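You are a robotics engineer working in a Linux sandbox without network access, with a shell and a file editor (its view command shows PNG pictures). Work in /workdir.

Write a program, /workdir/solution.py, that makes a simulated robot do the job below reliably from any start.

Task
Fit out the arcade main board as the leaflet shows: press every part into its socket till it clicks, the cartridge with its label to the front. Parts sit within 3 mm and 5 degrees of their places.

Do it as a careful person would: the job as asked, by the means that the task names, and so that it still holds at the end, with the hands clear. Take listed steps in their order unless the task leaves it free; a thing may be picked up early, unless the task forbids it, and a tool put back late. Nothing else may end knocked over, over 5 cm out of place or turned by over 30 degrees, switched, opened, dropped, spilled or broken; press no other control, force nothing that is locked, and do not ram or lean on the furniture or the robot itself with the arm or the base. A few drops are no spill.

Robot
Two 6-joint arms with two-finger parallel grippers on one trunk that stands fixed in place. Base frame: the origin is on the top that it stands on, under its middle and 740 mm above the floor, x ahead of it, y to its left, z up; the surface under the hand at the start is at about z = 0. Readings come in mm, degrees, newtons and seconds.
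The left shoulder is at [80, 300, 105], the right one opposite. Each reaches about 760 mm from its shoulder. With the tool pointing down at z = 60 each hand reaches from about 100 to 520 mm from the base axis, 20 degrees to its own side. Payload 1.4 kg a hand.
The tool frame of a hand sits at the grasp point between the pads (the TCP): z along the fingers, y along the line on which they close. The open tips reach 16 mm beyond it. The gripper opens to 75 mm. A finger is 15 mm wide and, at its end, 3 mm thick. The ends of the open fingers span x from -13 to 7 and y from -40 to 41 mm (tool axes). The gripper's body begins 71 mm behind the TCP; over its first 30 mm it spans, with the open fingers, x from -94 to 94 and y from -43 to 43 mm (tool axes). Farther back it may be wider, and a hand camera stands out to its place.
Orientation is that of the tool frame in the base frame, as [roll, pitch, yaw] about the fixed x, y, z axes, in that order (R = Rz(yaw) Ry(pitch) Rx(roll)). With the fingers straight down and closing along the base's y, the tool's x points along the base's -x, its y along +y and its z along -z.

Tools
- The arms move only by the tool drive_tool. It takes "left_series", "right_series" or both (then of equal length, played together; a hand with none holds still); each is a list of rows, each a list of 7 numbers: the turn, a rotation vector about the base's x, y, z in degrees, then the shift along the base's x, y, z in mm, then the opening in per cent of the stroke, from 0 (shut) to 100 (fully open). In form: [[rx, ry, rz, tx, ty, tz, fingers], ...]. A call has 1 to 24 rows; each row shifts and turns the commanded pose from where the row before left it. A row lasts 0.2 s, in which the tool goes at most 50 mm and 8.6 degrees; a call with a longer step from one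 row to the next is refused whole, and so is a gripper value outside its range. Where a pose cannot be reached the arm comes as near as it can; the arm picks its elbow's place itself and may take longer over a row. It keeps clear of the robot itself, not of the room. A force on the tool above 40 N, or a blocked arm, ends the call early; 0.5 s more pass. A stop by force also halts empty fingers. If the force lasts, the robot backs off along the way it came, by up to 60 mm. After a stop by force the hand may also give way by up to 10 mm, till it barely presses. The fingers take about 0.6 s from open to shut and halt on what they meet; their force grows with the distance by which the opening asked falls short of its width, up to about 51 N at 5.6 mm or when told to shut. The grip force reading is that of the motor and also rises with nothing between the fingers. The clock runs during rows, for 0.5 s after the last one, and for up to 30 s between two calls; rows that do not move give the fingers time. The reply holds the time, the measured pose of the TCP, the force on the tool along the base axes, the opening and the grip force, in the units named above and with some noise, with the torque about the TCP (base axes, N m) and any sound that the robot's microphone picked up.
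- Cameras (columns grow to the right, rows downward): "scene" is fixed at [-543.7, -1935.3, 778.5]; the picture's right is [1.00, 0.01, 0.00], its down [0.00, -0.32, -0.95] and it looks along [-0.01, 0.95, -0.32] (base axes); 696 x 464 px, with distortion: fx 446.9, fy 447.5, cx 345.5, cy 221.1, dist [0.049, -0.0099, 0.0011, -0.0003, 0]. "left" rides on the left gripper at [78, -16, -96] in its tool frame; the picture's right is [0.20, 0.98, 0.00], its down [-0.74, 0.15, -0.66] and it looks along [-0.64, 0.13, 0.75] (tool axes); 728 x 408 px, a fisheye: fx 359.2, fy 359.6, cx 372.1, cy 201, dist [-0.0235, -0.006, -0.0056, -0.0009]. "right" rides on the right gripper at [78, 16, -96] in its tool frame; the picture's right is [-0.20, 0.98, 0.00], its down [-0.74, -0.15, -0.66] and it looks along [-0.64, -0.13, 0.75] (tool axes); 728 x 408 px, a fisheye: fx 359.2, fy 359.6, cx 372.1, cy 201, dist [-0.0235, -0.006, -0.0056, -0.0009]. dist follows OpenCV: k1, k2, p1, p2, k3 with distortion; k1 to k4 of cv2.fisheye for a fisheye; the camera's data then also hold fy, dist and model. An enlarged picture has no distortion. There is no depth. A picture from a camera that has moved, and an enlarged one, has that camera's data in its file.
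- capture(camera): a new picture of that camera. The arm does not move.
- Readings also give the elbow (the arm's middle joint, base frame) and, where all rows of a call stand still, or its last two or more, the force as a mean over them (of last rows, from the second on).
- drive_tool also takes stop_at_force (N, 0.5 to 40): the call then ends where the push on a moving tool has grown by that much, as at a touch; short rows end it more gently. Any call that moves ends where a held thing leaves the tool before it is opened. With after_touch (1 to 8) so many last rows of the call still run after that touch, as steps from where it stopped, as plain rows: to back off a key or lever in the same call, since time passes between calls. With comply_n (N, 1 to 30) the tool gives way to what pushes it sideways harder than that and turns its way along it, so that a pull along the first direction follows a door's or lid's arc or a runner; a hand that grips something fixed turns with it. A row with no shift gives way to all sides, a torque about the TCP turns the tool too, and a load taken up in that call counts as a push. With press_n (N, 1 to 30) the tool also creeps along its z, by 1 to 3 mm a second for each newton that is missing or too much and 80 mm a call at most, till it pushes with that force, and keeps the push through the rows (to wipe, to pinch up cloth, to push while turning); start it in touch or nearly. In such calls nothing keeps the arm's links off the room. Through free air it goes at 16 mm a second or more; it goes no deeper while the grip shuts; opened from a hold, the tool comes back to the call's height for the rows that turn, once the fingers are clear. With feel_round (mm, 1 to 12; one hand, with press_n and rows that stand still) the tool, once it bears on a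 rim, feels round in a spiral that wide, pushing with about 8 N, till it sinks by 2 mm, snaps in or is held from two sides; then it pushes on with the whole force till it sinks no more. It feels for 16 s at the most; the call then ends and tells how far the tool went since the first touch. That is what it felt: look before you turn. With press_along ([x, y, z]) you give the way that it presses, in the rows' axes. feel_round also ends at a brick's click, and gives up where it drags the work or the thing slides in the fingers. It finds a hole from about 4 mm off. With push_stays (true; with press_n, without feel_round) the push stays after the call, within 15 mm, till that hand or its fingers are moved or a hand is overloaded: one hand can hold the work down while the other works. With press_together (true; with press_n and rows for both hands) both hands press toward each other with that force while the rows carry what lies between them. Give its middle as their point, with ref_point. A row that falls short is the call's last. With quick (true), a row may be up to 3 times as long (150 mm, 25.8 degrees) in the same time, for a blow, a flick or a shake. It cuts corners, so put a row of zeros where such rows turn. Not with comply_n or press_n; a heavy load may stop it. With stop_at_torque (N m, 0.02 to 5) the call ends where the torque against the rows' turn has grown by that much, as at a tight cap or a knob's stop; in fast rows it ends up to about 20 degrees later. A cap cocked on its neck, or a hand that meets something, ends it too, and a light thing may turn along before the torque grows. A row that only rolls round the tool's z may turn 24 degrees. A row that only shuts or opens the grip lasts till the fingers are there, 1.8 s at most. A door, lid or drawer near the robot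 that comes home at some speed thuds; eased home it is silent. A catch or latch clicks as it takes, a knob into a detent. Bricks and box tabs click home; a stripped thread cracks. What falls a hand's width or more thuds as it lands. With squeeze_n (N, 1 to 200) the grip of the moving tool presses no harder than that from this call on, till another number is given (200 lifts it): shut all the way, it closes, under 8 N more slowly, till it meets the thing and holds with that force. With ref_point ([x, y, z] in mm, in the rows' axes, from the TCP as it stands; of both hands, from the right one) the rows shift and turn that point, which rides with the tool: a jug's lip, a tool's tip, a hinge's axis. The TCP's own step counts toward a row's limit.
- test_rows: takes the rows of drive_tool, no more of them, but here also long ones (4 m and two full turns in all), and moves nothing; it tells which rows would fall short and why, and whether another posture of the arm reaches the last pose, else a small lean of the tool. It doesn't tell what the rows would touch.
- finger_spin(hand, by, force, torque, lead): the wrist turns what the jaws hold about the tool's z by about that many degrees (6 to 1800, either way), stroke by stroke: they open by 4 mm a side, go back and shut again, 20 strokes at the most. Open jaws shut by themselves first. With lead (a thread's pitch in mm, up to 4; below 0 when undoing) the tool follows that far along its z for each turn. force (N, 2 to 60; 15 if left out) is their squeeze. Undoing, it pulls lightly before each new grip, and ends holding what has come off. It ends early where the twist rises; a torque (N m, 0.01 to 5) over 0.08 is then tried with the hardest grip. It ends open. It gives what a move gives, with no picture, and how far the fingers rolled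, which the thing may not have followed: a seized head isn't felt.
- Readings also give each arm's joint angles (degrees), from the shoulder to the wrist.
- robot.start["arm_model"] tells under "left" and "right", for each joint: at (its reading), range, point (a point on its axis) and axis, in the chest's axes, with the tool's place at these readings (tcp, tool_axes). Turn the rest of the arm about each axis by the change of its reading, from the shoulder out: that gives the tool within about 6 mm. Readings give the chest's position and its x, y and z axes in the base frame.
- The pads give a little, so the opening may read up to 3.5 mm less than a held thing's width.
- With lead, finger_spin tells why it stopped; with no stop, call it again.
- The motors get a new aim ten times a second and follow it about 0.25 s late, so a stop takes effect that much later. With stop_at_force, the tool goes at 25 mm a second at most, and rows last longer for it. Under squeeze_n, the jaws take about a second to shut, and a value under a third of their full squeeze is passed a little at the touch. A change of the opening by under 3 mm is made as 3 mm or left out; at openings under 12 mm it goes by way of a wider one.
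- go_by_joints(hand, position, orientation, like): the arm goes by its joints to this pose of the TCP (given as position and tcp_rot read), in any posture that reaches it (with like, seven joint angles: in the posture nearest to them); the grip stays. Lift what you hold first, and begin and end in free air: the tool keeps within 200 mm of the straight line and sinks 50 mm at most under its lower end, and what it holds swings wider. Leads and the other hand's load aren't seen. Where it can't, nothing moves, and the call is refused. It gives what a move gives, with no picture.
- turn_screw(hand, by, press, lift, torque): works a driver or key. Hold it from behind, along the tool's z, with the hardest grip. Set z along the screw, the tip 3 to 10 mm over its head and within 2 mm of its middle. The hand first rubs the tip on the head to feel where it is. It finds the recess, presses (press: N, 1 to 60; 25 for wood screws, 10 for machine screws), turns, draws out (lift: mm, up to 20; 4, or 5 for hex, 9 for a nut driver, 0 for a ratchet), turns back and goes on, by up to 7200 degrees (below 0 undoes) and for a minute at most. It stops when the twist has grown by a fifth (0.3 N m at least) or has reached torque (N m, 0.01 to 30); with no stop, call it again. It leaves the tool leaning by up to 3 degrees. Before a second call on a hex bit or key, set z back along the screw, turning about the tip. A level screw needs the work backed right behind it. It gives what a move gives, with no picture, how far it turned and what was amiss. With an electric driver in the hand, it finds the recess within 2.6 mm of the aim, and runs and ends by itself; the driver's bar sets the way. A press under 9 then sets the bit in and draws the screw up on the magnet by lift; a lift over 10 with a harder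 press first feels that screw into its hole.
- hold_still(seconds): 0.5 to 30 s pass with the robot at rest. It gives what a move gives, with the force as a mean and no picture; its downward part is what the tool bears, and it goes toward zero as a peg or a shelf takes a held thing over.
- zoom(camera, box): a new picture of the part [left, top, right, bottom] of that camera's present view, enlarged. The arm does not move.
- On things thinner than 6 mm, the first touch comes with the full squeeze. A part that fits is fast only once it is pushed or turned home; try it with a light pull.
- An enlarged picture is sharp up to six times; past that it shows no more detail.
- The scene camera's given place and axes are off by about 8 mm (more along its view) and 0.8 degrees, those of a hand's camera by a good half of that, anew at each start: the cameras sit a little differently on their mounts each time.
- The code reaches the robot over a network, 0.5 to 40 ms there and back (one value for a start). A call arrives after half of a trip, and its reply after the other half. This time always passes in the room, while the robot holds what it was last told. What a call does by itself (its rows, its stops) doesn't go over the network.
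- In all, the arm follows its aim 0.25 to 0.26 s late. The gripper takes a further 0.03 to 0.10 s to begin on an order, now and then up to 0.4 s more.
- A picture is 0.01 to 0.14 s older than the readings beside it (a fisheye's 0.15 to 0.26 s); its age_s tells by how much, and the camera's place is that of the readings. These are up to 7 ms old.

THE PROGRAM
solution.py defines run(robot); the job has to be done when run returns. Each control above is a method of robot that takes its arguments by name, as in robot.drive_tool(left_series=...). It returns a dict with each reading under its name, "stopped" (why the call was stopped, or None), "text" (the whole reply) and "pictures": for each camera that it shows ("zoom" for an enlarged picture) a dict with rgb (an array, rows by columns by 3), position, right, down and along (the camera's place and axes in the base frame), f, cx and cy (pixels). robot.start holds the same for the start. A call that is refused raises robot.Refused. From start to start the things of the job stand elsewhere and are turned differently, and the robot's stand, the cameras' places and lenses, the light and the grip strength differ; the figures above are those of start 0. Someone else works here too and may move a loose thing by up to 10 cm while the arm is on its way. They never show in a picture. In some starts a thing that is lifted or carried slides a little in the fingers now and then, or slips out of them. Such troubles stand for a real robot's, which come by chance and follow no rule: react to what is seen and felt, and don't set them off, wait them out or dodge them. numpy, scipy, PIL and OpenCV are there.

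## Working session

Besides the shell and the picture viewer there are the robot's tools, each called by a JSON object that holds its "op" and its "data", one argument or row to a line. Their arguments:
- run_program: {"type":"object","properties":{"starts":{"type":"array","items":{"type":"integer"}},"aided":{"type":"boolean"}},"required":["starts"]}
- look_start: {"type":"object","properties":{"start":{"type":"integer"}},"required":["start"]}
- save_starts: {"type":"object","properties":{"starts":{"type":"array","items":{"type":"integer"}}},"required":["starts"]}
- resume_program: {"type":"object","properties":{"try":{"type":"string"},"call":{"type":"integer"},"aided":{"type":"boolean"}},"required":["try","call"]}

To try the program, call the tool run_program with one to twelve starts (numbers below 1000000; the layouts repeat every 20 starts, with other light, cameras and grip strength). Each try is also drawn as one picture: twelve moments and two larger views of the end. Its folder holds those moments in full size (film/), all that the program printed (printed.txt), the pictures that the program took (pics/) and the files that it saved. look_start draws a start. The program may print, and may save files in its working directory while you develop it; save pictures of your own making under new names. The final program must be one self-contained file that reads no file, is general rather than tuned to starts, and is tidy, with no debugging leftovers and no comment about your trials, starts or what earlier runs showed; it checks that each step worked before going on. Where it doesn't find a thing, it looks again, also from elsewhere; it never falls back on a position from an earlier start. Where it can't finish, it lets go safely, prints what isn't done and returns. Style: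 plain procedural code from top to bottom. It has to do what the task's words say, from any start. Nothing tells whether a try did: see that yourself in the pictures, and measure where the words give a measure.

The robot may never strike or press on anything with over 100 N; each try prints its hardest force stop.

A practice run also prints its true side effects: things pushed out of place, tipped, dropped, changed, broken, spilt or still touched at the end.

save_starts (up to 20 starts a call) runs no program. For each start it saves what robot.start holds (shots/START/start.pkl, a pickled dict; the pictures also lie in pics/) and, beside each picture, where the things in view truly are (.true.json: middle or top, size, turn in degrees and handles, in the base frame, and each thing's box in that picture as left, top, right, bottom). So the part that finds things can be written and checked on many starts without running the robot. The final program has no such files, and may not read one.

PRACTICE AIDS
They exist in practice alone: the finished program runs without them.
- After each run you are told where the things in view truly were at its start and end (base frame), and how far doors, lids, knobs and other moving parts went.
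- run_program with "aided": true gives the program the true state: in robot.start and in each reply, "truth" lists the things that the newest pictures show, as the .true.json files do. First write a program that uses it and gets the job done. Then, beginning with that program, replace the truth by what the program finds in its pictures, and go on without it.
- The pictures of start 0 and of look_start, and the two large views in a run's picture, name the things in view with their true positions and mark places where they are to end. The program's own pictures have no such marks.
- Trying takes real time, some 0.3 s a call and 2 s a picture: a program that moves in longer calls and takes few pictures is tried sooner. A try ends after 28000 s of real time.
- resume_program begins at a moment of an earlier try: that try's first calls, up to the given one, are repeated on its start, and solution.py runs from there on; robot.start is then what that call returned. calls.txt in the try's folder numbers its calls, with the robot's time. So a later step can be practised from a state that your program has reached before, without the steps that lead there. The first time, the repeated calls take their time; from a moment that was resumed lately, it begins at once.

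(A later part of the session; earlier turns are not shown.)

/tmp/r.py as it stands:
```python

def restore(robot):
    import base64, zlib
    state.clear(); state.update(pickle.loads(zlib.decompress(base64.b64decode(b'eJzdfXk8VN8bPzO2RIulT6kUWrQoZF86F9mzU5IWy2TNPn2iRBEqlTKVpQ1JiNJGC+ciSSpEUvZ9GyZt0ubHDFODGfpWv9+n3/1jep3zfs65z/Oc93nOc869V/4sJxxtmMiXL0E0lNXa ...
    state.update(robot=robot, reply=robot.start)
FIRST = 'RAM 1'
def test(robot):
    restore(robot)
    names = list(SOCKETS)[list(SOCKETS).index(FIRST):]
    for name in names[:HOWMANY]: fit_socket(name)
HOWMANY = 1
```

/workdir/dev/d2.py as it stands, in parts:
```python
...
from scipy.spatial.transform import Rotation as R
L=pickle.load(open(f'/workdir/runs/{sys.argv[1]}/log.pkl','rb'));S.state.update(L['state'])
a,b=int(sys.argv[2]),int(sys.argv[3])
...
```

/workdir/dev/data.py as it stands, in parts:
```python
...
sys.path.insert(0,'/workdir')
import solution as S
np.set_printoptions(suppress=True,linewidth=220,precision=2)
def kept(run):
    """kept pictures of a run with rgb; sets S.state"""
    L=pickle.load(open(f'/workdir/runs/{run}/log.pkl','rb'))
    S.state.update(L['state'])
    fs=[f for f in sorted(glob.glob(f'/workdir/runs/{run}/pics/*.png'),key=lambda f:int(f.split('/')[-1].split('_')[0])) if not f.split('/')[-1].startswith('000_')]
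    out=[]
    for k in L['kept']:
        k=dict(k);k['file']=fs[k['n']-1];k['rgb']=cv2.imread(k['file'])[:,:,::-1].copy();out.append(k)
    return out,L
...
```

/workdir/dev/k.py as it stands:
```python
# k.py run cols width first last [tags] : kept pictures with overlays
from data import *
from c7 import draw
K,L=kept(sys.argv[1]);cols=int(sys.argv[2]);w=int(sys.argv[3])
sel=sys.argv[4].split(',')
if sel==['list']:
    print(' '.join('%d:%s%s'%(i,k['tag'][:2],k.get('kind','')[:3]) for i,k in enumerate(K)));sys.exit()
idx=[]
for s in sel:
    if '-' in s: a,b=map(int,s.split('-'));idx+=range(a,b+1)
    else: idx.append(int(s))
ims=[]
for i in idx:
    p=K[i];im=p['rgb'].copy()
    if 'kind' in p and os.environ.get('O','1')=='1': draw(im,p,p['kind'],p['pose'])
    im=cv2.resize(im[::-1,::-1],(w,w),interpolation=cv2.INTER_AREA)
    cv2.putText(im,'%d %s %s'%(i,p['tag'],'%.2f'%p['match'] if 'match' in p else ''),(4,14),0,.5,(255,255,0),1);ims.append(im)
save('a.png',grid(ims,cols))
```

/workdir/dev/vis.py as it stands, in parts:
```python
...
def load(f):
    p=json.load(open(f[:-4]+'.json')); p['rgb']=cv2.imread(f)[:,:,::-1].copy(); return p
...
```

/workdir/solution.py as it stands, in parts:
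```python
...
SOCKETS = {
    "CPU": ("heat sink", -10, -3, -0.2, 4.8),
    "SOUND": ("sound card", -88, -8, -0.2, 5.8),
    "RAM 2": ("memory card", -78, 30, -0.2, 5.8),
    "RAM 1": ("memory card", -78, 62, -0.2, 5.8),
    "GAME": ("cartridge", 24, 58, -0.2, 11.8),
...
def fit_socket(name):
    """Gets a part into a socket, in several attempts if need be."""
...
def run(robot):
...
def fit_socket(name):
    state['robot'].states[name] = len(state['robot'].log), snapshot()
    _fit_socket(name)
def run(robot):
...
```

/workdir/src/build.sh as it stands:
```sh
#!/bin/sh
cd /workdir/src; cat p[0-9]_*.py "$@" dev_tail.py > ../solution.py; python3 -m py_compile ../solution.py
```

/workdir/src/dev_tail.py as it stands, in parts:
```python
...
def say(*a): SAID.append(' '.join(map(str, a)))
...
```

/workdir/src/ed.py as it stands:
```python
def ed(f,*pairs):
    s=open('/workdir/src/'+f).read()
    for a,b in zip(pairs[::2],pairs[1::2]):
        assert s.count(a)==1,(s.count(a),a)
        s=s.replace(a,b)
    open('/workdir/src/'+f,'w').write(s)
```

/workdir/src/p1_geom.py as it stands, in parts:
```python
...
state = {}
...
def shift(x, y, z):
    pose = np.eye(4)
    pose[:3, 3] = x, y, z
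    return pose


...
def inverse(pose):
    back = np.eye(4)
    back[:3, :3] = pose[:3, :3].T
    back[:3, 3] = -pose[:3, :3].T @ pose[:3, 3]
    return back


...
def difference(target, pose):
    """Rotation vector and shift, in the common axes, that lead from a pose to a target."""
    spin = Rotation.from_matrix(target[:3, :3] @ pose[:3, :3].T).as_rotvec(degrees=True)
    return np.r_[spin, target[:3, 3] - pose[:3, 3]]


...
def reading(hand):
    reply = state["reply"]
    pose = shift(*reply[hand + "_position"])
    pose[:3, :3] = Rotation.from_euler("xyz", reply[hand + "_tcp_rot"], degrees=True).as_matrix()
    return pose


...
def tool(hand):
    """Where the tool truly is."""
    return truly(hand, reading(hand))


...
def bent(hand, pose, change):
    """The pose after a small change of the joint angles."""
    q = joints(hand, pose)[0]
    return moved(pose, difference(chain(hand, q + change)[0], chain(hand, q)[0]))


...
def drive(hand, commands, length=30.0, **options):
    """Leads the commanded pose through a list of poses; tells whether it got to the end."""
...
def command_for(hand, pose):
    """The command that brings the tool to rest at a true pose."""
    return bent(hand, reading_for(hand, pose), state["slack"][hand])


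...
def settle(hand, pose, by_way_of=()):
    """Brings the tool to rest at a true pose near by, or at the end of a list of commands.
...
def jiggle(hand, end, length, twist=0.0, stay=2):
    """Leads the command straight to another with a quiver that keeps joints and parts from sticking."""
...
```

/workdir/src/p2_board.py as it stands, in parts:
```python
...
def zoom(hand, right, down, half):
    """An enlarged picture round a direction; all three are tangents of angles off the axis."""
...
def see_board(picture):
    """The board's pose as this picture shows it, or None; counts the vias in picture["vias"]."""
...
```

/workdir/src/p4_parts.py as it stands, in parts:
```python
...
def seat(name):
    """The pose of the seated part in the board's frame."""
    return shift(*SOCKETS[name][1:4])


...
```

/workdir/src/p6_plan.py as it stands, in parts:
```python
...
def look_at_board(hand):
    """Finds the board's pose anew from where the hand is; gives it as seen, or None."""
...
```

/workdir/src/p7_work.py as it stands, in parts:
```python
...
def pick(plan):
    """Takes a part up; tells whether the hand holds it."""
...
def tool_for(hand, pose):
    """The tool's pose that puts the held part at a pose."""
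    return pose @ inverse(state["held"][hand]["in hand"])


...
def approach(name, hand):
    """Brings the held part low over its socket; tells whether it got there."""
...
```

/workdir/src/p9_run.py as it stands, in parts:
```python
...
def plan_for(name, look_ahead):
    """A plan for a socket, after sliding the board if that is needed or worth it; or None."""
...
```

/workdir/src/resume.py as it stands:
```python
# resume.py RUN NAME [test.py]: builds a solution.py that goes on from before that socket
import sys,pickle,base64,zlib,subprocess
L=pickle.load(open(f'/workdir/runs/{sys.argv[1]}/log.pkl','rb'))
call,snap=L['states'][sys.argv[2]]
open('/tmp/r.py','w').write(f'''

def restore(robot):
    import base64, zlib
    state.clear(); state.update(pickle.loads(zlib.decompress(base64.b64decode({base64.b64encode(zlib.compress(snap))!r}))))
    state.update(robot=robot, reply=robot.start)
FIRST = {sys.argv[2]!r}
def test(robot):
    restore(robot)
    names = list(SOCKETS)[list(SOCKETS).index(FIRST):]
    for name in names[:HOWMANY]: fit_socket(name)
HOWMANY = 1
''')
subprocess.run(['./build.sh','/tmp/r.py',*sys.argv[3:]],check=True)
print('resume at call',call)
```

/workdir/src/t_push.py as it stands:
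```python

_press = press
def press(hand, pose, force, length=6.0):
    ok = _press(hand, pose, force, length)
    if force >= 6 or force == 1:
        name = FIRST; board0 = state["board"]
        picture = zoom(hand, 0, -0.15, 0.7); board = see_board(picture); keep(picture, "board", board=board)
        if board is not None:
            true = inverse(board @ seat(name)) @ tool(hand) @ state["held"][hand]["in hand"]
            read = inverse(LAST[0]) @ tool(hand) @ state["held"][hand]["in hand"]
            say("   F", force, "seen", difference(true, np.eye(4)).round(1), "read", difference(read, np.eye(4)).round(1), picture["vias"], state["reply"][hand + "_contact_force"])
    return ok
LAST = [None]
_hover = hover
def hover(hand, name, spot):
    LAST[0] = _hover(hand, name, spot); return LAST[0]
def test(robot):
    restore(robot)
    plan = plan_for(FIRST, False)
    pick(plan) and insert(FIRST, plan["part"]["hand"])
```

{"op": "resume_program", "data": {
  "try": "runs/015_start42",
  "call": 138
}}

```text
start 42: the program crashed; ended at 298 s after 2 calls; force stops 0; side effects: none; picture: runs/016_start42/film.png
truly, at the start (base frame, mm): arcade main board middle [253.0, 24.0, 16.0], turned -72.0 degrees; volume knob middle [320.0, -293.0, 14.0], turned -90.0 degrees; large heat sink middle [223.0, 239.0, 17.0], turned -89.0 degrees; memory card middle [333.0, 319.0, 21.0], turned -89.0 degrees; memory card middle [277.0, 318.0, 21.0], turned -89.0 degrees; sound card middle [217.0, 323.0, 23.0], turned -89.0 degrees; blue relay middle [236.0, -250.0, 20.0], turned -63.0 degrees; blue relay middle [210.0, -293.0, 20.0], turned -90.0 degrees; red fuse middle [275.0, -262.0, 16.0], turned 137.0 degrees; orange fuse middle [258.0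, -197.0, 16.0], turned -90.0 degrees; terminal plug middle [291.0, -191.0, 17.0], turned 28.0 degrees; terminal plug middle [320.0, -245.0, 17.0], turned -90.0 degrees; wireless dongle middle [258.0, -293.0, 23.0], turned -90.0 degrees; game cartridge middle [313.0, 237.0, 36.0], turned -89.0 degrees; card tray middle [268.0, 282.0, 7.0], turned -89.0 degrees; component tray middle [270.0, -245.0, 7.0], turned -90.0 degrees
truly, at the end (base frame, mm): arcade main board middle [253.0, 24.0, 16.0], turned -72.0 degrees; volume knob middle [320.0, -293.0, 14.0], turned -90.0 degrees; large heat sink middle [247.0, 32.0, 28.0], turned -72.0 degrees; memory card middle [332.0, 319.0, 21.0], turned -89.0 degrees; memory card middle [258.0, 107.0, 32.0], turned -72.0 degrees; sound card middle [219.0, 105.0, 34.0], turned -72.0 degrees; blue relay middle [210.0, -197.0, 20.0], turned -90.0 degrees; blue relay middle [236.0, -250.0, 20.0], turned -63.0 degrees; blue relay middle [210.0, -293.0, 20.0], turned -90.0 degrees; red fuse middle [275.0, -262.0, 16.0], turned 137.0 degrees; orange fuse middle [258.0, -197.0, 16.0], turned -90.0 degrees; terminal plug middle [291.0, -191.0, 17.0], turned 28.0 degrees; terminal plug middle [320.0, -245.0, 17.0], turned -90.0 degrees; wireless dongle middle [258.0, -293.0, 23.0], turned -90.0 degrees; game cartridge middle [313.0, 238.0, 36.0], turned -89.0 degrees; card tray middle [267.0, 282.0, 7.0], turned -89.0 degrees
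pecks  | slips 0 stops 0 calls 2 pics 0
Traceback (most recent call last):
  File "solution.py", line 1681, in run
    try: main(rec)
         ~~~~^^^^^
  File "solution.py", line 1651, in test
    pick(plan) and insert(FIRST, plan["part"]["hand"])
    ~~~~^^^^^^
  File "solution.py", line 1397, in pick
    if not (fly(hand, overhead(hand, target(over)), plan["opening"]) and see_standing(hand, part, 3.0)
                                                                         ~~~~~~~~~~~~^^^^^^^^^^^^^^^^^
  File "solution.py", line 1345, in see_standing
    picture = close_look(hand, kind, pose, 2 * spread + 3)
  File "solution.py", line 1339, in close_look
    return zoom_on(hand, np.vstack([corners + margin * step for step in (*np.eye(3), *-np.eye(3))]))
  File "solution.py", line 481, in zoom_on
    return zoom(hand, *(low + high) / 2, np.clip(half, least, most))
  File "solution.py", line 464, in zoom
    lens = state["robot"].start["pictures"][hand]
           ~~~~~~~~~~~~~~~~~~~~~~~~~~~~~~~~^^^^^^
KeyError: 'left'
```

```bash
cd /workdir/src; python3 - <<'E'
from ed import ed
ed('resume.py','''    state.update(robot=robot, reply=robot.start)
''','''    state.update(robot=robot, reply=robot.start)
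    if 'left_position' not in robot.start: state['reply'] = {last!r}
    robot.start = dict(robot.start, pictures={{h: dict(p, rgb=np.zeros((408, 728, 3), np.uint8)) for h, p in {lens!r}.items()}})
''','''open('/tmp/r.py','w')''','''lens={h:{k:v for k,v in L['start']['pictures'][h].items() if k in ('f','fy','cx','cy','dist','model')} for h in ('left','right')}
last=[{k:v for k,v in r.items() if k!='pictures'} for n,kw,r in L['log'][:call] if 'left_position' in r][-1]
open('/tmp/r.py','w')''')
E
python3 resume.py 015_start42 "RAM 1" t_push.py
```

```text
resume at call 138
```

{"op": "resume_program", "data": {
  "try": "runs/015_start42",
  "call": 138
}}

```text
start 42: the program crashed; ended at 292 s after 0 calls; force stops 0; side effects: none; picture: runs/017_start42/film.png
truly, at the start (base frame, mm): arcade main board middle [253.0, 24.0, 16.0], turned -72.0 degrees; volume knob middle [320.0, -293.0, 14.0], turned -90.0 degrees; large heat sink middle [223.0, 239.0, 17.0], turned -89.0 degrees; memory card middle [333.0, 319.0, 21.0], turned -89.0 degrees; memory card middle [277.0, 318.0, 21.0], turned -89.0 degrees; sound card middle [217.0, 323.0, 23.0], turned -89.0 degrees; blue relay middle [236.0, -250.0, 20.0], turned -63.0 degrees; blue relay middle [210.0, -293.0, 20.0], turned -90.0 degrees; red fuse middle [275.0, -262.0, 16.0], turned 137.0 degrees; orange fuse middle [258.0, -197.0, 16.0], turned -90.0 degrees; terminal plug middle [291.0, -191.0, 17.0], turned 28.0 degrees; terminal plug middle [320.0, -245.0, 17.0], turned -90.0 degrees; wireless dongle middle [258.0, -293.0, 23.0], turned -90.0 degrees; game cartridge middle [313.0, 237.0, 36.0], turned -89.0 degrees; card tray middle [268.0, 282.0, 7.0], turned -89.0 degrees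; component tray middle [270.0, -245.0, 7.0], turned -90.0 degrees
truly, at the end (base frame, mm): arcade main board middle [253.0, 24.0, 16.0], turned -72.0 degrees; volume knob middle [320.0, -293.0, 14.0], turned -90.0 degrees; large heat sink middle [247.0, 32.0, 28.0], turned -72.0 degrees; memory card middle [332.0, 319.0, 21.0], turned -89.0 degrees; memory card middle [258.0, 107.0, 32.0], turned -72.0 degrees; sound card middle [219.0, 105.0, 34.0], turned -72.0 degrees; blue relay middle [210.0, -197.0, 20.0], turned -90.0 degrees; blue relay middle [236.0, -250.0, 20.0], turned -63.0 degrees; blue relay middle [210.0, -293.0, 20.0], turned -90.0 degrees; red fuse middle [275.0, -262.0, 16.0], turned 137.0 degrees; orange fuse middle [258.0, -197.0, 16.0], turned -90.0 degrees; terminal plug middle [291.0, -191.0, 17.0], turned 28.0 degrees; terminal plug middle [320.0, -245.0, 17.0], turned -90.0 degrees; wireless dongle middle [258.0, -293.0, 23.0], turned -90.0 degrees; game cartridge middle [313.0, 238.0, 36.0], turned -89.0 degrees; card tray middle [267.0, 282.0, 7.0], turned -89.0 degrees
pecks  | slips 0 stops 0 calls 0 pics 0
Traceback (most recent call last):
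  File "solution.py", line 1683, in run
    try: main(rec)
         ~~~~^^^^^
  File "solution.py", line 1651, in test
    restore(robot)
    ~~~~~~~^^^^^^^
  File "solution.py", line 1627, in restore
    robot.start = dict(robot.start, pictures={h: dict(p, rgb=np.zeros((408, 728, 3), np.uint8)) for h, p in {'left': {'f': 359.2, 'cx': 372.1, 'cy': 201.0, 'fy': 359.6, 'dist': array([-0.0235, -0.006 , -0.0056, -0.0009]), 'model': 'fisheye'}, 'right': {'f': 359.2, 'cx': 372.1, 'cy': 201.0, 'fy': 359.6, 'dist': array([-0.0235, -0.006 , -0.0056, -0.0009]), 'model': 'fisheye'}}.items()})
                                                                                                                                                                                 ^^^^^
NameError: name 'array' is not defined. Did you forget to import 'array'?
```

```bash
cd /workdir/runs; d=$(ls -d 0*_start42 | tail -1); grep -v "^      \[" $d/debug.txt | cut -c1-170
```

```text
(no output)
```

```bash
cd /workdir/src; cat > resume.py <<'E'
# resume.py RUN NAME [test.py]: builds a solution.py that goes on from before that socket
import sys,pickle,base64,zlib,subprocess
L=pickle.load(open(f'/workdir/runs/{sys.argv[1]}/log.pkl','rb'))
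call,snap=L['states'][sys.argv[2]]
lens={h:{k:v for k,v in L['start']['pictures'][h].items() if k in ('f','fy','cx','cy','dist','model')} for h in ('left','right')}
last=[{k:v for k,v in r.items() if k!='pictures'} for n,kw,r in L['log'][:call] if 'left_position' in r][-1]
blob=base64.b64encode(zlib.compress(pickle.dumps((snap,lens,last))))
open('/tmp/r.py','w').write(f'''

def restore(robot):
    import base64, zlib
    snap, lens, last = pickle.loads(zlib.decompress(base64.b64decode({blob!r})))
    state.clear(); state.update(pickle.loads(snap))
    state.update(robot=robot, reply=last)
    robot.start = dict(last, pictures={{h: dict(p, rgb=np.zeros((408, 728, 3), np.uint8)) for h, p in lens.items()}})
FIRST = {sys.argv[2]!r}
def test(robot):
    restore(robot)
    names = list(SOCKETS)[list(SOCKETS).index(FIRST):]
    for name in names[:HOWMANY]: fit_socket(name)
HOWMANY = 1
''')
subprocess.run(['./build.sh','/tmp/r.py',*sys.argv[3:]],check=True)
subprocess.run(['python3','-c','import solution as S\nclass R: pass\nS.restore(R())'],cwd='/workdir',check=True)
print('resume at call',call)
E
python3 resume.py 015_start42 "RAM 1" t_push.py
```

```text
resume at call 138
```

{"op": "resume_program", "data": {
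  "try": "runs/015_start42",
  "call": 138
}}

```text
start 42: the program ran to its end; ended at 329 s after 26 calls; force stops 0; side effects: mb mem0 is still touched; picture: runs/018_start42/film.png
truly, at the start (base frame, mm): arcade main board middle [253.0, 24.0, 16.0], turned -72.0 degrees; volume knob middle [320.0, -293.0, 14.0], turned -90.0 degrees; large heat sink middle [223.0, 239.0, 17.0], turned -89.0 degrees; memory card middle [333.0, 319.0, 21.0], turned -89.0 degrees; memory card middle [277.0, 318.0, 21.0], turned -89.0 degrees; sound card middle [217.0, 323.0, 23.0], turned -89.0 degrees; blue relay middle [236.0, -250.0, 20.0], turned -63.0 degrees; blue relay middle [210.0, -293.0, 20.0], turned -90.0 degrees; red fuse middle [275.0, -262.0, 16.0], turned 137.0 degrees; orange fuse middle [258.0, -197.0, 16.0], turned -90.0 degrees; terminal plug middle [291.0, -191.0, 17.0], turned 28.0 degrees; terminal plug middle [320.0, -245.0, 17.0], turned -90.0 degrees; wireless dongle middle [258.0, -293.0, 23.0], turned -90.0 degrees; game cartridge middle [313.0, 237.0, 36.0], turned -89.0 degrees; card tray middle [268.0, 282.0, 7.0], turned -89.0 degrees; component tray middle [270.0, -245.0, 7.0], turned -90.0 degrees
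truly, at the end (base frame, mm): arcade main board middle [253.0, 24.0, 16.0], turned -72.0 degrees; volume knob middle [320.0, -293.0, 14.0], turned -90.0 degrees; large heat sink middle [247.0, 32.0, 28.0], turned -72.0 degrees; memory card middle [288.0, 117.0, 32.0], turned -72.0 degrees; memory card middle [258.0, 107.0, 32.0], turned -72.0 degrees; sound card middle [219.0, 105.0, 34.0], turned -72.0 degrees; blue relay middle [210.0, -197.0, 20.0], turned -90.0 degrees; blue relay middle [236.0, -250.0, 20.0], turned -63.0 degrees; blue relay middle [210.0, -293.0, 20.0], turned -90.0 degrees; red fuse middle [275.0, -262.0, 16.0], turned 137.0 degrees; orange fuse middle [258.0, -197.0, 16.0], turned -90.0 degrees; terminal plug middle [291.0, -191.0, 17.0], turned 28.0 degrees; terminal plug middle [320.0, -245.0, 17.0], turned -90.0 degrees; wireless dongle middle [258.0, -293.0, 23.0], turned -90.0 degrees; game cartridge middle [313.0, 238.0, 36.0], turned -89.0 degrees; card tray middle [267.0, 282.0, 7.0], turned -89.0 degrees
pecks  | slips 0 stops 0 calls 26 pics 12
```

```bash
cd /workdir/runs; d=$(ls -d 0*_start42 | tail -1); grep -v "^      \[" $d/debug.txt | cut -c1-170
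```

```text
RAM 1 {'cost': 8.0, 'opening': 15.0, 'quarter': 0.0, 'lean': -10.0} call 0
    standing 0.54 [ 0.   0.   0.1 -1.1 -0.3 -0. ] z 5.0
    standing 0.49 [-0.  -0.   0.  -0.6  0.  -0. ] z 5.0
    standing 0.50 [-0.  -0.   0.2  0.1  0.1 -0. ] z 5.0
    miss [-0.5 -0.4  0.7]
    lifted [ 0.  -0.3  0.1  1.3  0.4  0.8] [0.8, 0.4, 0.2]
    held 0.61 [ 0.1 -0.1 -0.2 -0.1 -0.4  0.1] 0.61 [ 0.2  0.2 -0.2 -0.5 -0.3  1.4]  3.1
    held 0.67 [ 0.  -0.  -0.1  0.   0.  -0. ] 0.67 [ 0.  -0.  -0.1 -0.   0.   0. ]  3.1
    held 0.59 [-0.1 -0.1 -0.  -0.1  0.1 -0. ] 0.58 [-0.  -0.2 -0.  -0.2  0.1  0.2]  3.1
    hover [-0.  -0.4 -0.2]
    down [-0.2 -0.3  5.4] [-0.8, 0.5, -0.8]
    push 4 [-0.4 -0.5  3.6] of 6.0 [0.4, 0.4, 1.9]
   F 6 seen [ 0.1  0.   0.1  0.2 -0.1  3.9] read [ 0.1  0.2  0.2 -0.7 -0.1  3.2] 11 [1.0, -0.8, 4.8]
    push 6 [-0.7 -0.1  3.2] of 6.0 [1.0, -0.8, 4.8]
       heard: snap
   F 12 seen [ 0.3  0.  -0.   0.9  0.3 -0.4] read [ 0.1  0.3 -0.  -0.5 -0.3 -1.6] 11 [0.3, 0.2, 7.7]
    push 12 [-0.5 -0.3 -1.6] of 6.0 [0.3, 0.2, 7.7]
   F 1 seen [ 0.3 -0.4 -0.   0.9  0.4 -0.4] read [ 0.3 -0.3  0.   0.4 -0.1 -0.6] 11 [-0.4, 0.7, 0.7]
    rest [ 0.4 -0.1 -0.6] attempt 0 CLICK
```

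```bash
cd /workdir/src; sed -i 's/plan_for(FIRST, False)/plan_for(FIRST, FIRST == "CPU")/' t_push.py; python3 resume.py 015_start44 "CPU" t_push.py
```

```text
resume at call 65
```

{"op": "resume_program", "data": {
  "try": "runs/015_start44",
  "call": 65
}}

```text
start 44: the program ran to its end; ended at 307 s after 82 calls; force stops 0; side effects: mb sink is still touched; picture: runs/019_start44/film.png
truly, at the start (base frame, mm): arcade main board middle [300.0, -153.0, 16.0], turned -178.0 degrees; volume knob middle [356.0, -452.0, 14.0], turned 45.0 degrees; large heat sink middle [311.0, 83.0, 17.0], turned 165.0 degrees; memory card middle [387.0, 166.0, 21.0], turned -97.0 degrees; memory card middle [331.0, 173.0, 21.0], turned -97.0 degrees; sound card middle [273.0, 186.0, 23.0], turned -97.0 degrees; blue relay middle [280.0, -351.0, 20.0], turned 37.0 degrees; blue relay middle [260.0, -395.0, 20.0], turned -90.0 degrees; blue relay middle [260.0, -443.0, 20.0], turned -90.0 degrees; red fuse middle [345.0, -398.0, 16.0], turned -98.0 degrees; orange fuse middle [321.0, -351.0, 16.0], turned -123.0 degrees; terminal plug middle [370.0, -347.0, 17.0], turned -90.0 degrees; terminal plug middle [370.0, -395.0, 17.0], turned -90.0 degrees; wireless dongle middle [308.0, -443.0, 23.0], turned -90.0 degrees; game cartridge middle [356.0, 88.0, 36.0], turned -97.0 degrees; yellow t-shirt middle [299.0, 367.0, 32.0], its own corners (two of the hem, then the upper outer ends) [[295.0, 446.0, 1.0], [303.0, 374.0, 1.0], [201.0, 318.0, 1.0], [376.0, 422.0, 1.0]], the middle of its top edge [277.0, 283.0, 5.0], 20% lying open
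truly, at the end (base frame, mm): arcade main board middle [252.0, -91.0, 16.0], turned -178.0 degrees; volume knob middle [356.0, -452.0, 14.0], turned 45.0 degrees; large heat sink middle [257.0, -88.0, 39.0], turned -178.0 degrees; memory card middle [386.0, 166.0, 21.0], turned -97.0 degrees; memory card middle [331.0, 173.0, 21.0], turned -97.0 degrees; sound card middle [272.0, 186.0, 23.0], turned -97.0 degrees; blue relay middle [280.0, -351.0, 20.0], turned 37.0 degrees; blue relay middle [260.0, -395.0, 20.0], turned -90.0 degrees; blue relay middle [260.0, -443.0, 20.0], turned -90.0 degrees; red fuse middle [345.0, -398.0, 16.0], turned -98.0 degrees; orange fuse middle [321.0, -351.0, 16.0], turned -123.0 degrees; terminal plug middle [370.0, -347.0, 17.0], turned -90.0 degrees; terminal plug middle [370.0, -395.0, 17.0], turned -90.0 degrees; wireless dongle middle [308.0, -443.0, 23.0], turned -90.0 degrees; game cartridge middle [356.0, 88.0, 36.0], turned -97.0 degrees; component tray middle [320.0, -395.0, 7.0], turned -90.0 degrees
pecks CPU:0/28- CPU:1/28- | slips 0 stops 0 calls 82 pics 32
```

```bash
cd /workdir/runs; d=$(ls -d 0*_start44 | tail -1); grep -v "^      \[" $d/debug.txt | cut -c1-170; cd ../dev; python3 k.py $d 4 400 list
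```

```text
   board grip 9 right
    slide 1.00 [-2.3  1.2  0. ] [-8.2  8.4  0. ] -0.14 [ -0.1   0.5  -0.4  48.9 -67.6  -0.1] 45.5
SLIDE [ 282. -148.] [230. -80.] [233. -88.] -177
CPU {'cost': 61.56021921084462, 'opening': 51.0, 'quarter': 2.0, 'lean': -30.0} call 23
    standing 0.68 [-0.  -0.1 -0.   0.8 -0.9  0.1] z 5.1
    standing 0.55 [ 0.  -0.  -0.   0.4  0.1  0.1] z 5.1
    standing 0.51 [ 0.  -0.  -0.1  2.5 -0.4  0.2] z 5.3
    miss [-1.4 -0.2  0.9]
    lifted [ 0.3  0.2 -0.3 -0.9  1.3 -1.2] [0.4, 0.7, -0.5]
    held 0.53 [ 0.   0.1 -0.  -0.1  0.  -0.1] 0.53 [ 0.   0.1 -0.   0.   0.  -0.2]  39.1
    held 0.53 [-0.   0.3  0.1  0.4  0.   0.1] 0.53 [ 0.   0.5  0.   0.2 -0.   0.3]  39.1
    held 0.49 [ 0.   0.3  0.  -0.1  0.  -0.1] 0.50 [-0.1 -2.6  0.1 -1.4  0.  -0.7]  39.1
    hover [ 0.2  0.6 -1.4]
    down [-0.3  1.2  5.3] [-0.1, -1.8, -0.8]
    push 4 [ 1.  -0.6  3. ] of 5.0 [-1.3, 3.2, 2.9]
   F 6 seen [-0.  -0.5  0.2  1.2 -1.4  3.9] read [-0.  -0.8 -0.2  1.8 -0.9  3.1] 22 [0.5, -1.6, 5.7]
    push 6 [ 1.8 -0.9  3.1] of 5.0 [0.5, -1.6, 5.7]
   F 12 seen [-0.1 -0.6  0.1  1.6 -1.4  3.8] read [-0.2 -1.4 -0.4  4.7 -1.5  1.6] 22 [1.6, -2.1, 12.4]
    push 12 [ 4.7 -1.5  1.6] of 5.0 [1.6, -2.1, 12.4]
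   F 18 seen [-0.1 -0.8  0.2  1.6 -1.5  3.7] read [-0.6 -1.9 -0.4  5.5 -2.7 -0.2] 22 [0.6, 2.0, 18.2]
    push 18 [ 5.5 -2.7 -0.2] of 5.0 [0.6, 2.0, 18.2]
   F 24 seen [ 0.1 -0.9  0.1  1.1 -1.4  2.8] read [-1.  -2.4 -0.7  7.3 -4.3 -4.5] 22 [0.3, 0.3, 23.3]
    push 24 [ 7.3 -4.3 -4.5] of 5.0 [0.3, 0.3, 23.3]
   F 28 seen [ 0.  -0.9  0.1  1.1 -1.4  2.7] read [-1.4 -2.7 -0.7  7.9 -5.4 -8.3] 21 [1.3, -0.2, 26.4]
    push 28 [ 7.9 -5.4 -8.3] of 5.0 [1.3, -0.2, 26.4]
   F 1 seen [ 1.7  1.5  0.5  1.  -1.4  4.1] read [ 1.7  1.2 -0.   2.  -0.3  3.3] 22 [1.5, -0.9, 4.7]
    rest [ 2.  -0.3  3.3] attempt 0 
    held 0.51 [-0.1 -0.3  0.1 -1.2  0.  -0.3] 0.55 [-0.1  2.   0.1  0.4  0.  -0.7]  39.1
    hover [0.4 0.1 0.1]
    down [-0.1  0.   4.7] [1.0, 0.0, 0.1]
    push 4 [ 0.1 -0.8  2.9] of 5.0 [0.1, -0.6, 4.6]
   F 6 seen [-0.  -0.4 -0.1  0.5 -0.2  3.6] read [-0.1 -0.7 -0.1  1.2 -0.6  2.2] 22 [0.8, -1.9, 5.9]
    push 6 [ 1.2 -0.6  2.2] of 5.0 [0.8, -1.9, 5.9]
   F 12 seen [-0.  -0.5  0.   0.6 -0.3  3.6] read [-0.3 -1.2 -0.2  3.6 -1.4  0.8] 22 [1.0, -1.3, 12.1]
    push 12 [ 3.6 -1.4  0.8] of 5.0 [1.0, -1.3, 12.1]
   F 18 seen [ 0.  -0.6 -0.1  0.7 -0.3  3.5] read [-0.5 -1.6 -0.5  5.4 -2.1 -0.4] 22 [1.3, -2.7, 19.3]
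    push 18 [ 5.4 -2.1 -0.4] of 5.0 [1.3, -2.7, 19.3]
   F 24 seen [ 0.  -1.1  0.4 -0.5 -0.4  1. ] read [-0.9 -2.4 -0.3  7.2 -3.8 -5.3] 22 [1.6, -0.1, 23.0]
    push 24 [ 7.2 -3.8 -5.3] of 5.0 [1.6, -0.1, 23.0]
   F 28 seen [ 0.3 -1.   0.3 -0.5 -0.5  1. ] read [ -1.3  -2.6  -0.4   7.4  -4.9 -10. ] 21 [1.3, -2.4, 27.0]
    push 28 [  7.4  -4.9 -10. ] of 5.0 [1.3, -2.4, 27.0]
   F 1 seen [ 1.5  1.5  0.1 -0.6 -0.4  2.3] read [ 1.6  1.4 -0.2  0.9 -0.1  1.6] 21 [-0.2, -1.0, 3.6]
    rest [ 0.9 -0.1  1.6] attempt 1 
0:bo 1:bo 2:bo 3:bo 4:sthea 5:sthea 6:sthea 7:hehea 8:bo 9:bo 10:hehea 11:bo 12:hehea 13:bo 14:bo 15:bo 16:bo 17:bo 18:bo 19:bo 20:bo 21:tohea 22:hehea 23:bo 24:bo 25:bo 26:bo 27:bo 28:bo 29:bo 30:bo 31:tohea
```

```bash
cd /workdir/dev; python3 k.py 019_start44 3 560 4,6,7,12,21,31
```

```text
(no output)
```

View /workdir/v/a.png

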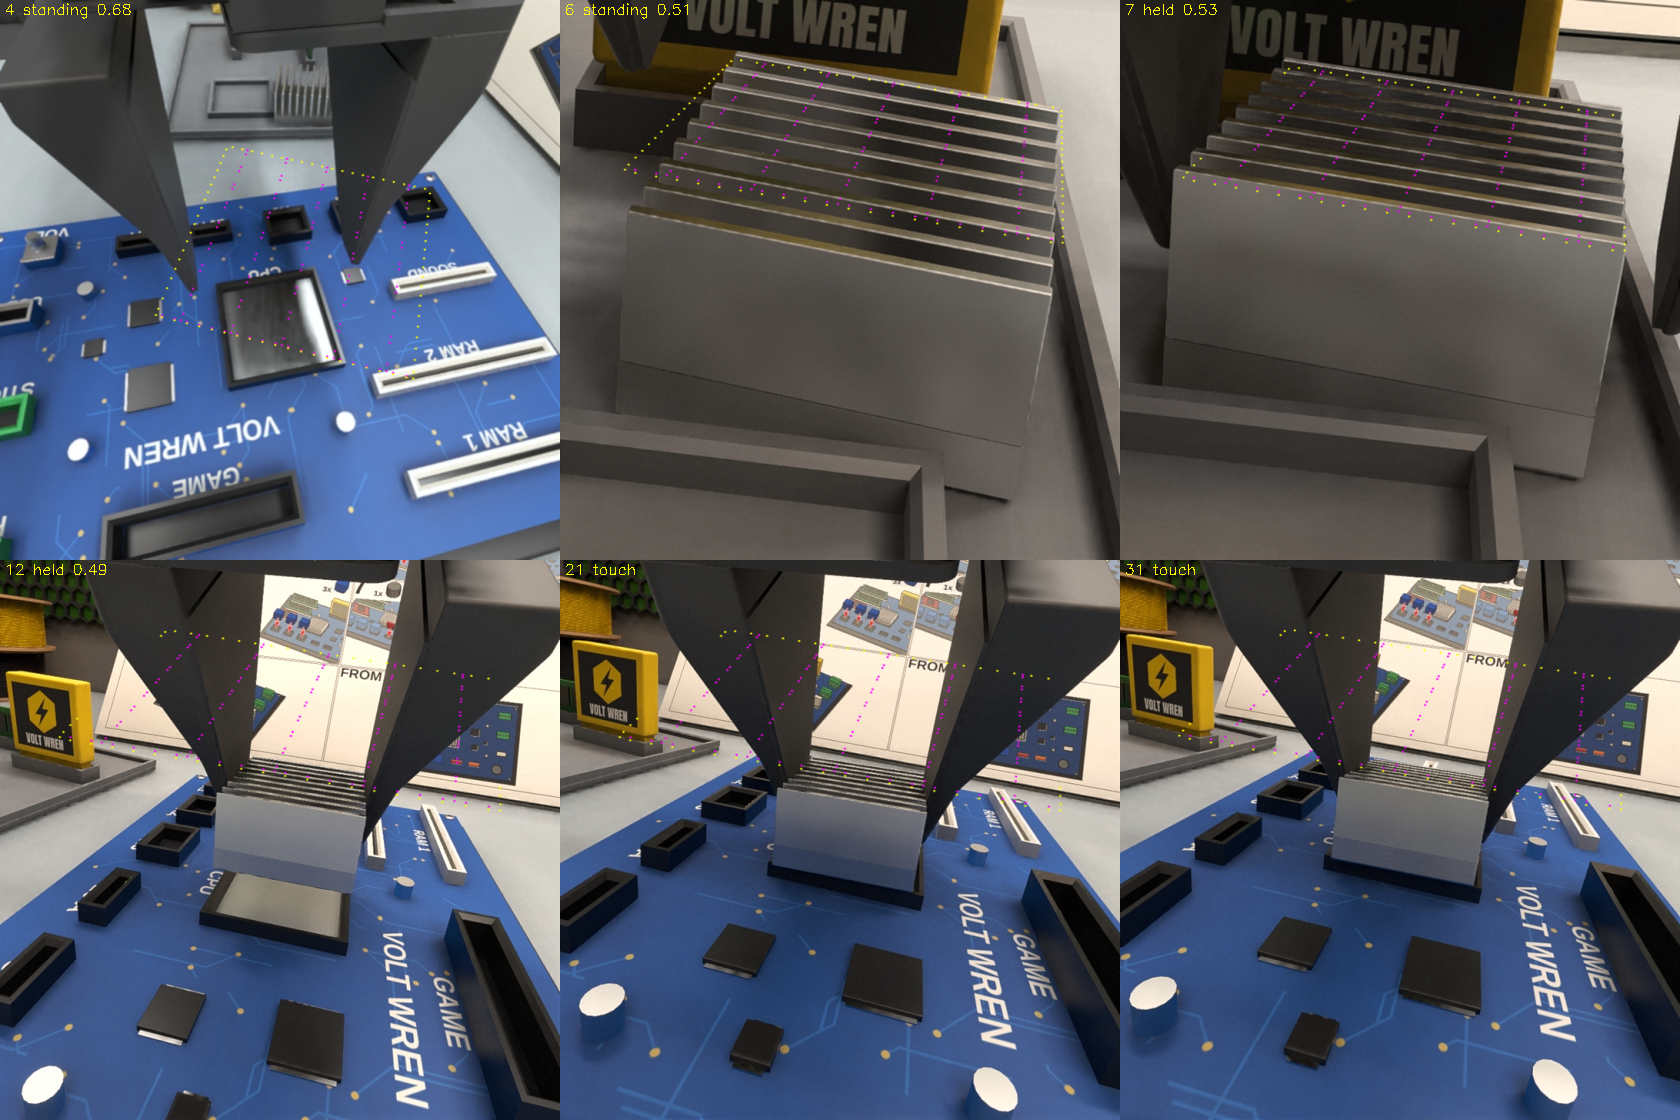

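```bash
cd /workdir/dev; ls ../runs/019_start44/pics | head -8 | tr '\n' ' '; ls ../runs/019_start44/pics/*.png | wc -l; cat > st.py <<'E'
import sys,re,glob,collections
rows=collections.defaultdict(list)
for run in sys.argv[1:]:
  for f in glob.glob(f'/workdir/runs/{run}/debug.txt')+glob.glob(f'/workdir/runs/{run}/printed.txt')[:int('014' in run)]:
    name=None
    for l in open(f):
        m=re.match(r"(\S[^{]*) \{'cost.*'lean': (\S+)\}",l)
        if m: name=m[1];lean=float(m[2])
        if l.startswith('    down'): z={}
        m=re.match(r"    push (\d+) \[(.*?)\] of (\S+)",l)
        if m: z[int(m[1])]=float(m[2].split()[2])-float(m[3]);last=int(m[1])
        if l.startswith('    rest'): rows[name].append('%s%+.1f/%d'%('' if 'CLICK' in l else 'NO',z.get(6,9),last))
for n,r in rows.items(): print(n.ljust(6),' '.join(r))
E
python3 st.py 015_start42 015_start43 015_start44 014_start40
```

```text
086_zoom.json 086_zoom.png 093_zoom.json 093_zoom.png 095_zoom.json 095_zoom.png 097_zoom.json 097_zoom.png 33
CPU    -5.5/18 -5.1/18 NO-2.4/28 NO-1.8/28 NO-2.7/28 NO-1.5/28 NO-2.8/28 NO-1.2/28 -5.2/18
SOUND  -5.7/12 -3.9/12 -7.8/12 -5.7/12
RAM 2  -4.9/18 -6.5/12 +9.0/4 -5.2/18
RAM 1  NO-1.5/28 NO-4.7/28 NO-4.3/28 NO-3.4/28 -5.2/12 -6.7/12 -7.8/12 NO+0.0/6 -2.5/12
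GAME   -5.4/24 -5.6/18 -6.0/24 -4.9/24
USB    NO-6.3/28 NO-6.3/28 -2.7/18 -3.1/18 -2.9/18
KEYS   -2.7/18 -2.1/18 -2.9/18 -2.5/18
STICK  -3.6/18 -2.7/18 -2.7/18 -2.0/18
K1     -3.6/18 -3.7/18 -2.3/18 -2.0/18
K2     -2.6/18 -2.6/18 -2.5/18 -1.3/18
K3     -2.1/18 -2.4/18 -2.6/18 -2.2/18
VOL    -7.2/18 -7.7/18 -7.9/12 -8.7/18
5 A    -1.8/18 -1.4/18 -2.0/18 -1.8/18
10 A   -3.5/18 -3.7/18 -1.2/18
```

```bash
cd /workdir/dev; python3 - <<'E'
s=open('data.py').read()
s=s.replace("if not f.split('/')[-1].startswith('000_')]","if not f.split('/')[-1].startswith('000_')]\n    n=sum(len(r['pictures']) for _,_,r in L['log']);fs=fs[len(fs)-n:]")
open('data.py','w').write(s)
E
cd ../runs; awk '/^USB/{c++} c==1' 015_start42/debug.txt | cut -c1-150 | head -48; grep -B1 SLIP 015_start4[234]/debug.txt | cut -c1-170
```

```text
USB {'cost': 0.0, 'opening': 19.0, 'quarter': 2.0, 'lean': 0.0} call 326
      [95] standing
    standing 0.65 [-0.   0.   0.2 -0.4  0.1  0. ] z 5.0
      [96] standing
    standing 0.61 [-0.   0.   0.2 -0.1 -0.4  0. ] z 5.0
      [97] standing
    standing 0.61 [-0.   0.   0.1 -0.5 -0.   0. ] z 5.1
    miss [ 0.1 -0.5  0.1]
    lifted [ 0.1 -0.2 -0.1 -0.8  0.3  0.6] [-2.2, -1.0, -2.3]
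      [98] held
    held 0.47 [ 0.  -0.   0.1 -0.1  0.6  0.2] 0.65 [-0.1  0.5  0.1 -2.8  0.8  5.4] SLIP 7.3
      [99] board
      [100] held
    held 0.36 [ 0.   0.2  0.   0.1 -0.  -0. ] 0.41 [ 0.  -0.4 -0.1  2.4 -0.  -4.3]  7.3
      [101] board
      [102] held
    held 0.41 [ 0. -0. -0. -0. -0. -0.] 0.47 [-0.   3.4 -0.   3.2  0.2 -4.4]  7.3
      [103] board
    hover [-1.1 -0.2  0.2]
      [104] board
    hover [-0.6  0.7  0.1]
      [105] board
    hover [-0.3 -1.  -0.1]
      [106] board
    hover [ 0.1  1.2 -0.2]
    down [1.5 0.4 8.9] [0.8, 1.1, 0.8]
    push 4 [ 1.7 -3.6  3.3] of 9.0 [-2.5, -2.9, -1.1]
    push 6 [ 1.3 -3.2  2.7] of 9.0 [-1.3, 1.0, 6.2]
    push 12 [ 1.2 -3.6  2.1] of 9.0 [-0.6, 0.8, 12.4]
    push 18 [ 0.8 -3.9  1.5] of 9.0 [-1.7, -0.1, 17.5]
    push 24 [ 1.9 -6.  -0.3] of 9.0 [-0.2, 1.8, 24.6]
    push 28 [ 2.2 -6.9 -3.2] of 9.0 [-1.9, -0.8, 26.7]
      [107] board
      [108] touch
    rest [ 1.6 -3.1  3. ] attempt 0 
      [109] held
    held 0.41 [ 0. -0.  0. -0. -0.  0.] 0.22 [ 0.  -4.1  0.  -4.9  0.  -4.2]  7.3
      [110] board
    hover [-0.4 -0.1  0.4]
    down [-0.2  0.2  8.5] [1.3, 1.1, 0.3]
    push 4 [ 0.1 -3.1  3.2] of 9.0 [-0.7, -0.6, 0.5]
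    push 6 [-0.1 -3.1  2.7] of 9.0 [0.1, 0.8, 6.9]
    push 12 [-0.3 -3.2  2.3] of 9.0 [-0.7, 2.2, 13.2]
    push 18 [-0.5 -3.7  1.8] of 9.0 [1.3, 1.4, 19.4]
    push 24 [ 0.5 -5.6 -0.3] of 9.0 [-0.7, 1.8, 24.6]
    push 28 [ 1.1 -6.7 -3.5] of 9.0 [-2.1, 0.6, 27.9]
      [111] board
      [112] touch
015_start42/debug.txt-      [57] held
015_start42/debug.txt:    held 0.44 [-0.1  0.3  0.3  0.1  0.6 -0.3] 0.52 [ 0.2  7.1  0.1  4.7 -0.  -2.1] SLIP 3.4
--
015_start42/debug.txt-      [66] held
015_start42/debug.txt:    held 0.45 [ 0.1  0.1  0.1 -0.1  0.  -0.1] 0.62 [ 0.2  4.4 -0.2  2.3 -0.2 -2.5] SLIP 3.4
--
015_start42/debug.txt-      [98] held
015_start42/debug.txt:    held 0.47 [ 0.  -0.   0.1 -0.1  0.6  0.2] 0.65 [-0.1  0.5  0.1 -2.8  0.8  5.4] SLIP 7.3
--
015_start42/debug.txt-      [159] held
015_start42/debug.txt:    held 0.67 [-0.1  0.1  0.1 -0.5  0.7  0.5] 0.76 [-0.  -0.5  0.1 -1.1  0.7  1.2] SLIP 17.1
--
015_start42/debug.txt-      [188] held
015_start42/debug.txt:    held 0.48 [ 0.  -0.3  0.   0.   0.  -0.2] 0.56 [ 0.1 -2.1  0.   0.8  0.3 -2. ] SLIP 18.8
--
015_start43/debug.txt-      [105] held
015_start43/debug.txt:    held 0.50 [-0.   0.2 -0.   0.7  0.3  0.3] 0.59 [-0.1  1.4  0.   0.1  0.   2. ] SLIP 17.1
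--
015_start43/debug.txt-      [125] held
015_start43/debug.txt:    held 0.61 [ 0.1 -0.2  0.   0.   0.1 -0.1] 0.68 [ 0.3 -1.   0.   0.2  0.2 -0.4] SLIP 19.0
--
015_start43/debug.txt-      [143] held
015_start43/debug.txt:    held 0.57 [0.1 0.2 0.1 0.4 0.5 0.2] 0.64 [0.1 6.  0.  0.6 0.2 2.7] SLIP 5.3
--
015_start44/debug.txt-      [21] held
015_start44/debug.txt:    held 0.48 [-0.1 -0.6  0.1 -1.6  0.1 -0.4] 0.54 [-0.1  2.3  0.1  0.5  0.1 -0.8] SLIP 39.1
--
015_start44/debug.txt-      [44] held
015_start44/debug.txt:    held 0.26 [-0.1  0.3  0.1  0.4  0.   0.1] 0.51 [-0.2  1.8  0.  -0.7 -0.  -5.5] SLIP 39.1
--
015_start44/debug.txt-      [64] held
015_start44/debug.txt:    held 0.27 [0.  0.4 0.  0.8 0.  0.3] 0.52 [-0.1  1.3  0.1 -0.5 -0.1 -5.1] SLIP 39.1
--
015_start44/debug.txt-      [173] held
015_start44/debug.txt:    held 0.58 [-0.1  0.1  0.   0.3  0.3 -0.2] 0.72 [-0.2 -0.2  0.   1.   0.5 -1.5] SLIP 18.6
--
015_start44/debug.txt-      [189] held
015_start44/debug.txt:    held 0.57 [0.1 0.2 0.1 0.1 0.4 0.1] 0.63 [0.  5.7 0.1 0.9 0.3 1.6] SLIP 5.5
```

```bash
cd /workdir/dev; python3 k.py 015_start42 4 420 97,98,100,102,108,57,66,188
```

```text
(no output)
```

View /workdir/v/a.png

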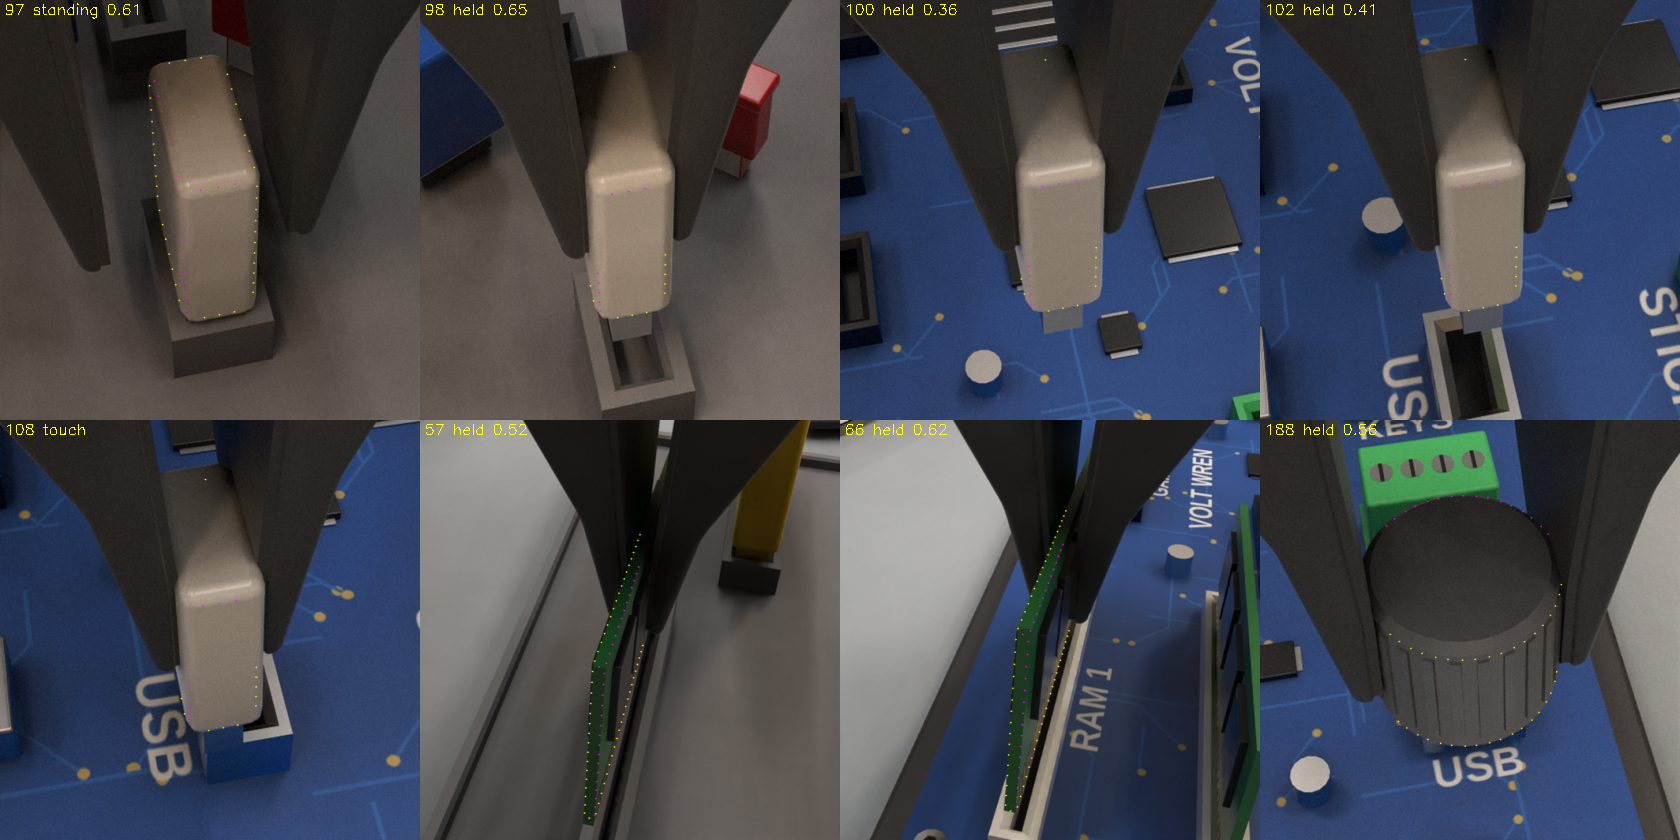

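```bash
cd /workdir/src; cat > t_feel.py <<'E'

def seen(hand, name):
    picture = zoom(hand, 0, -0.15, 0.7); board = see_board(picture)
    return None if board is None else difference(inverse(board @ seat(name)) @ tool(hand) @ state["held"][hand]["in hand"], np.eye(4)).round(1)
def test(robot):
    restore(robot)
    name = FIRST
    plan = plan_for(name, False); hand = plan["part"]["hand"]; depth = SOCKETS[name][4] - SOCKETS[name][3]
    if not (pick(plan) and approach(name, hand)): return
    for offset in ((0, 0), (2, 0), (-2, 0), (0, 2), (0, -2), (3, 1), (-3, -1), (1.5, -3), (-2, 2.5)):
        place_of = hover(hand, name, (*offset, depth + 3.5))
        jiggle(hand, command_for(hand, tool_for(hand, place_of @ shift(*offset, depth - 3))), 1.2, stay=1)
        a = seen(hand, name); t = state["reply"]["clock"]
        f = state["reply"][hand + "_contact_force"]
        r = robot.drive_tool(**{hand + "_series": [[0, 0, 0, 0, 0, 0, 0]] * 3}, press_n=8, feel_round=4, press_along=[0, 0, -1])
        state["reply"] = r
        say("FEEL", offset, a, f, "->", seen(hand, name), r[hand + "_contact_force"], round(r["clock"] - t), [l for l in r["text"].splitlines() if not l.startswith(("left", "right", "clock", "chest"))])
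        if "snap" in r["text"]: break
        state["command"][hand] = bent(hand, reading(hand), state["slack"][hand])
        drive(hand, [shift(0, 0, 14) @ state["command"][hand]], 3)
        settle(hand, tool(hand)); state["command"][hand] = bent(hand, reading(hand), state["slack"][hand])
        look_at_board(hand)
E
python3 resume.py 015_start43 "K1" t_feel.py
```

```text
resume at call 310
```

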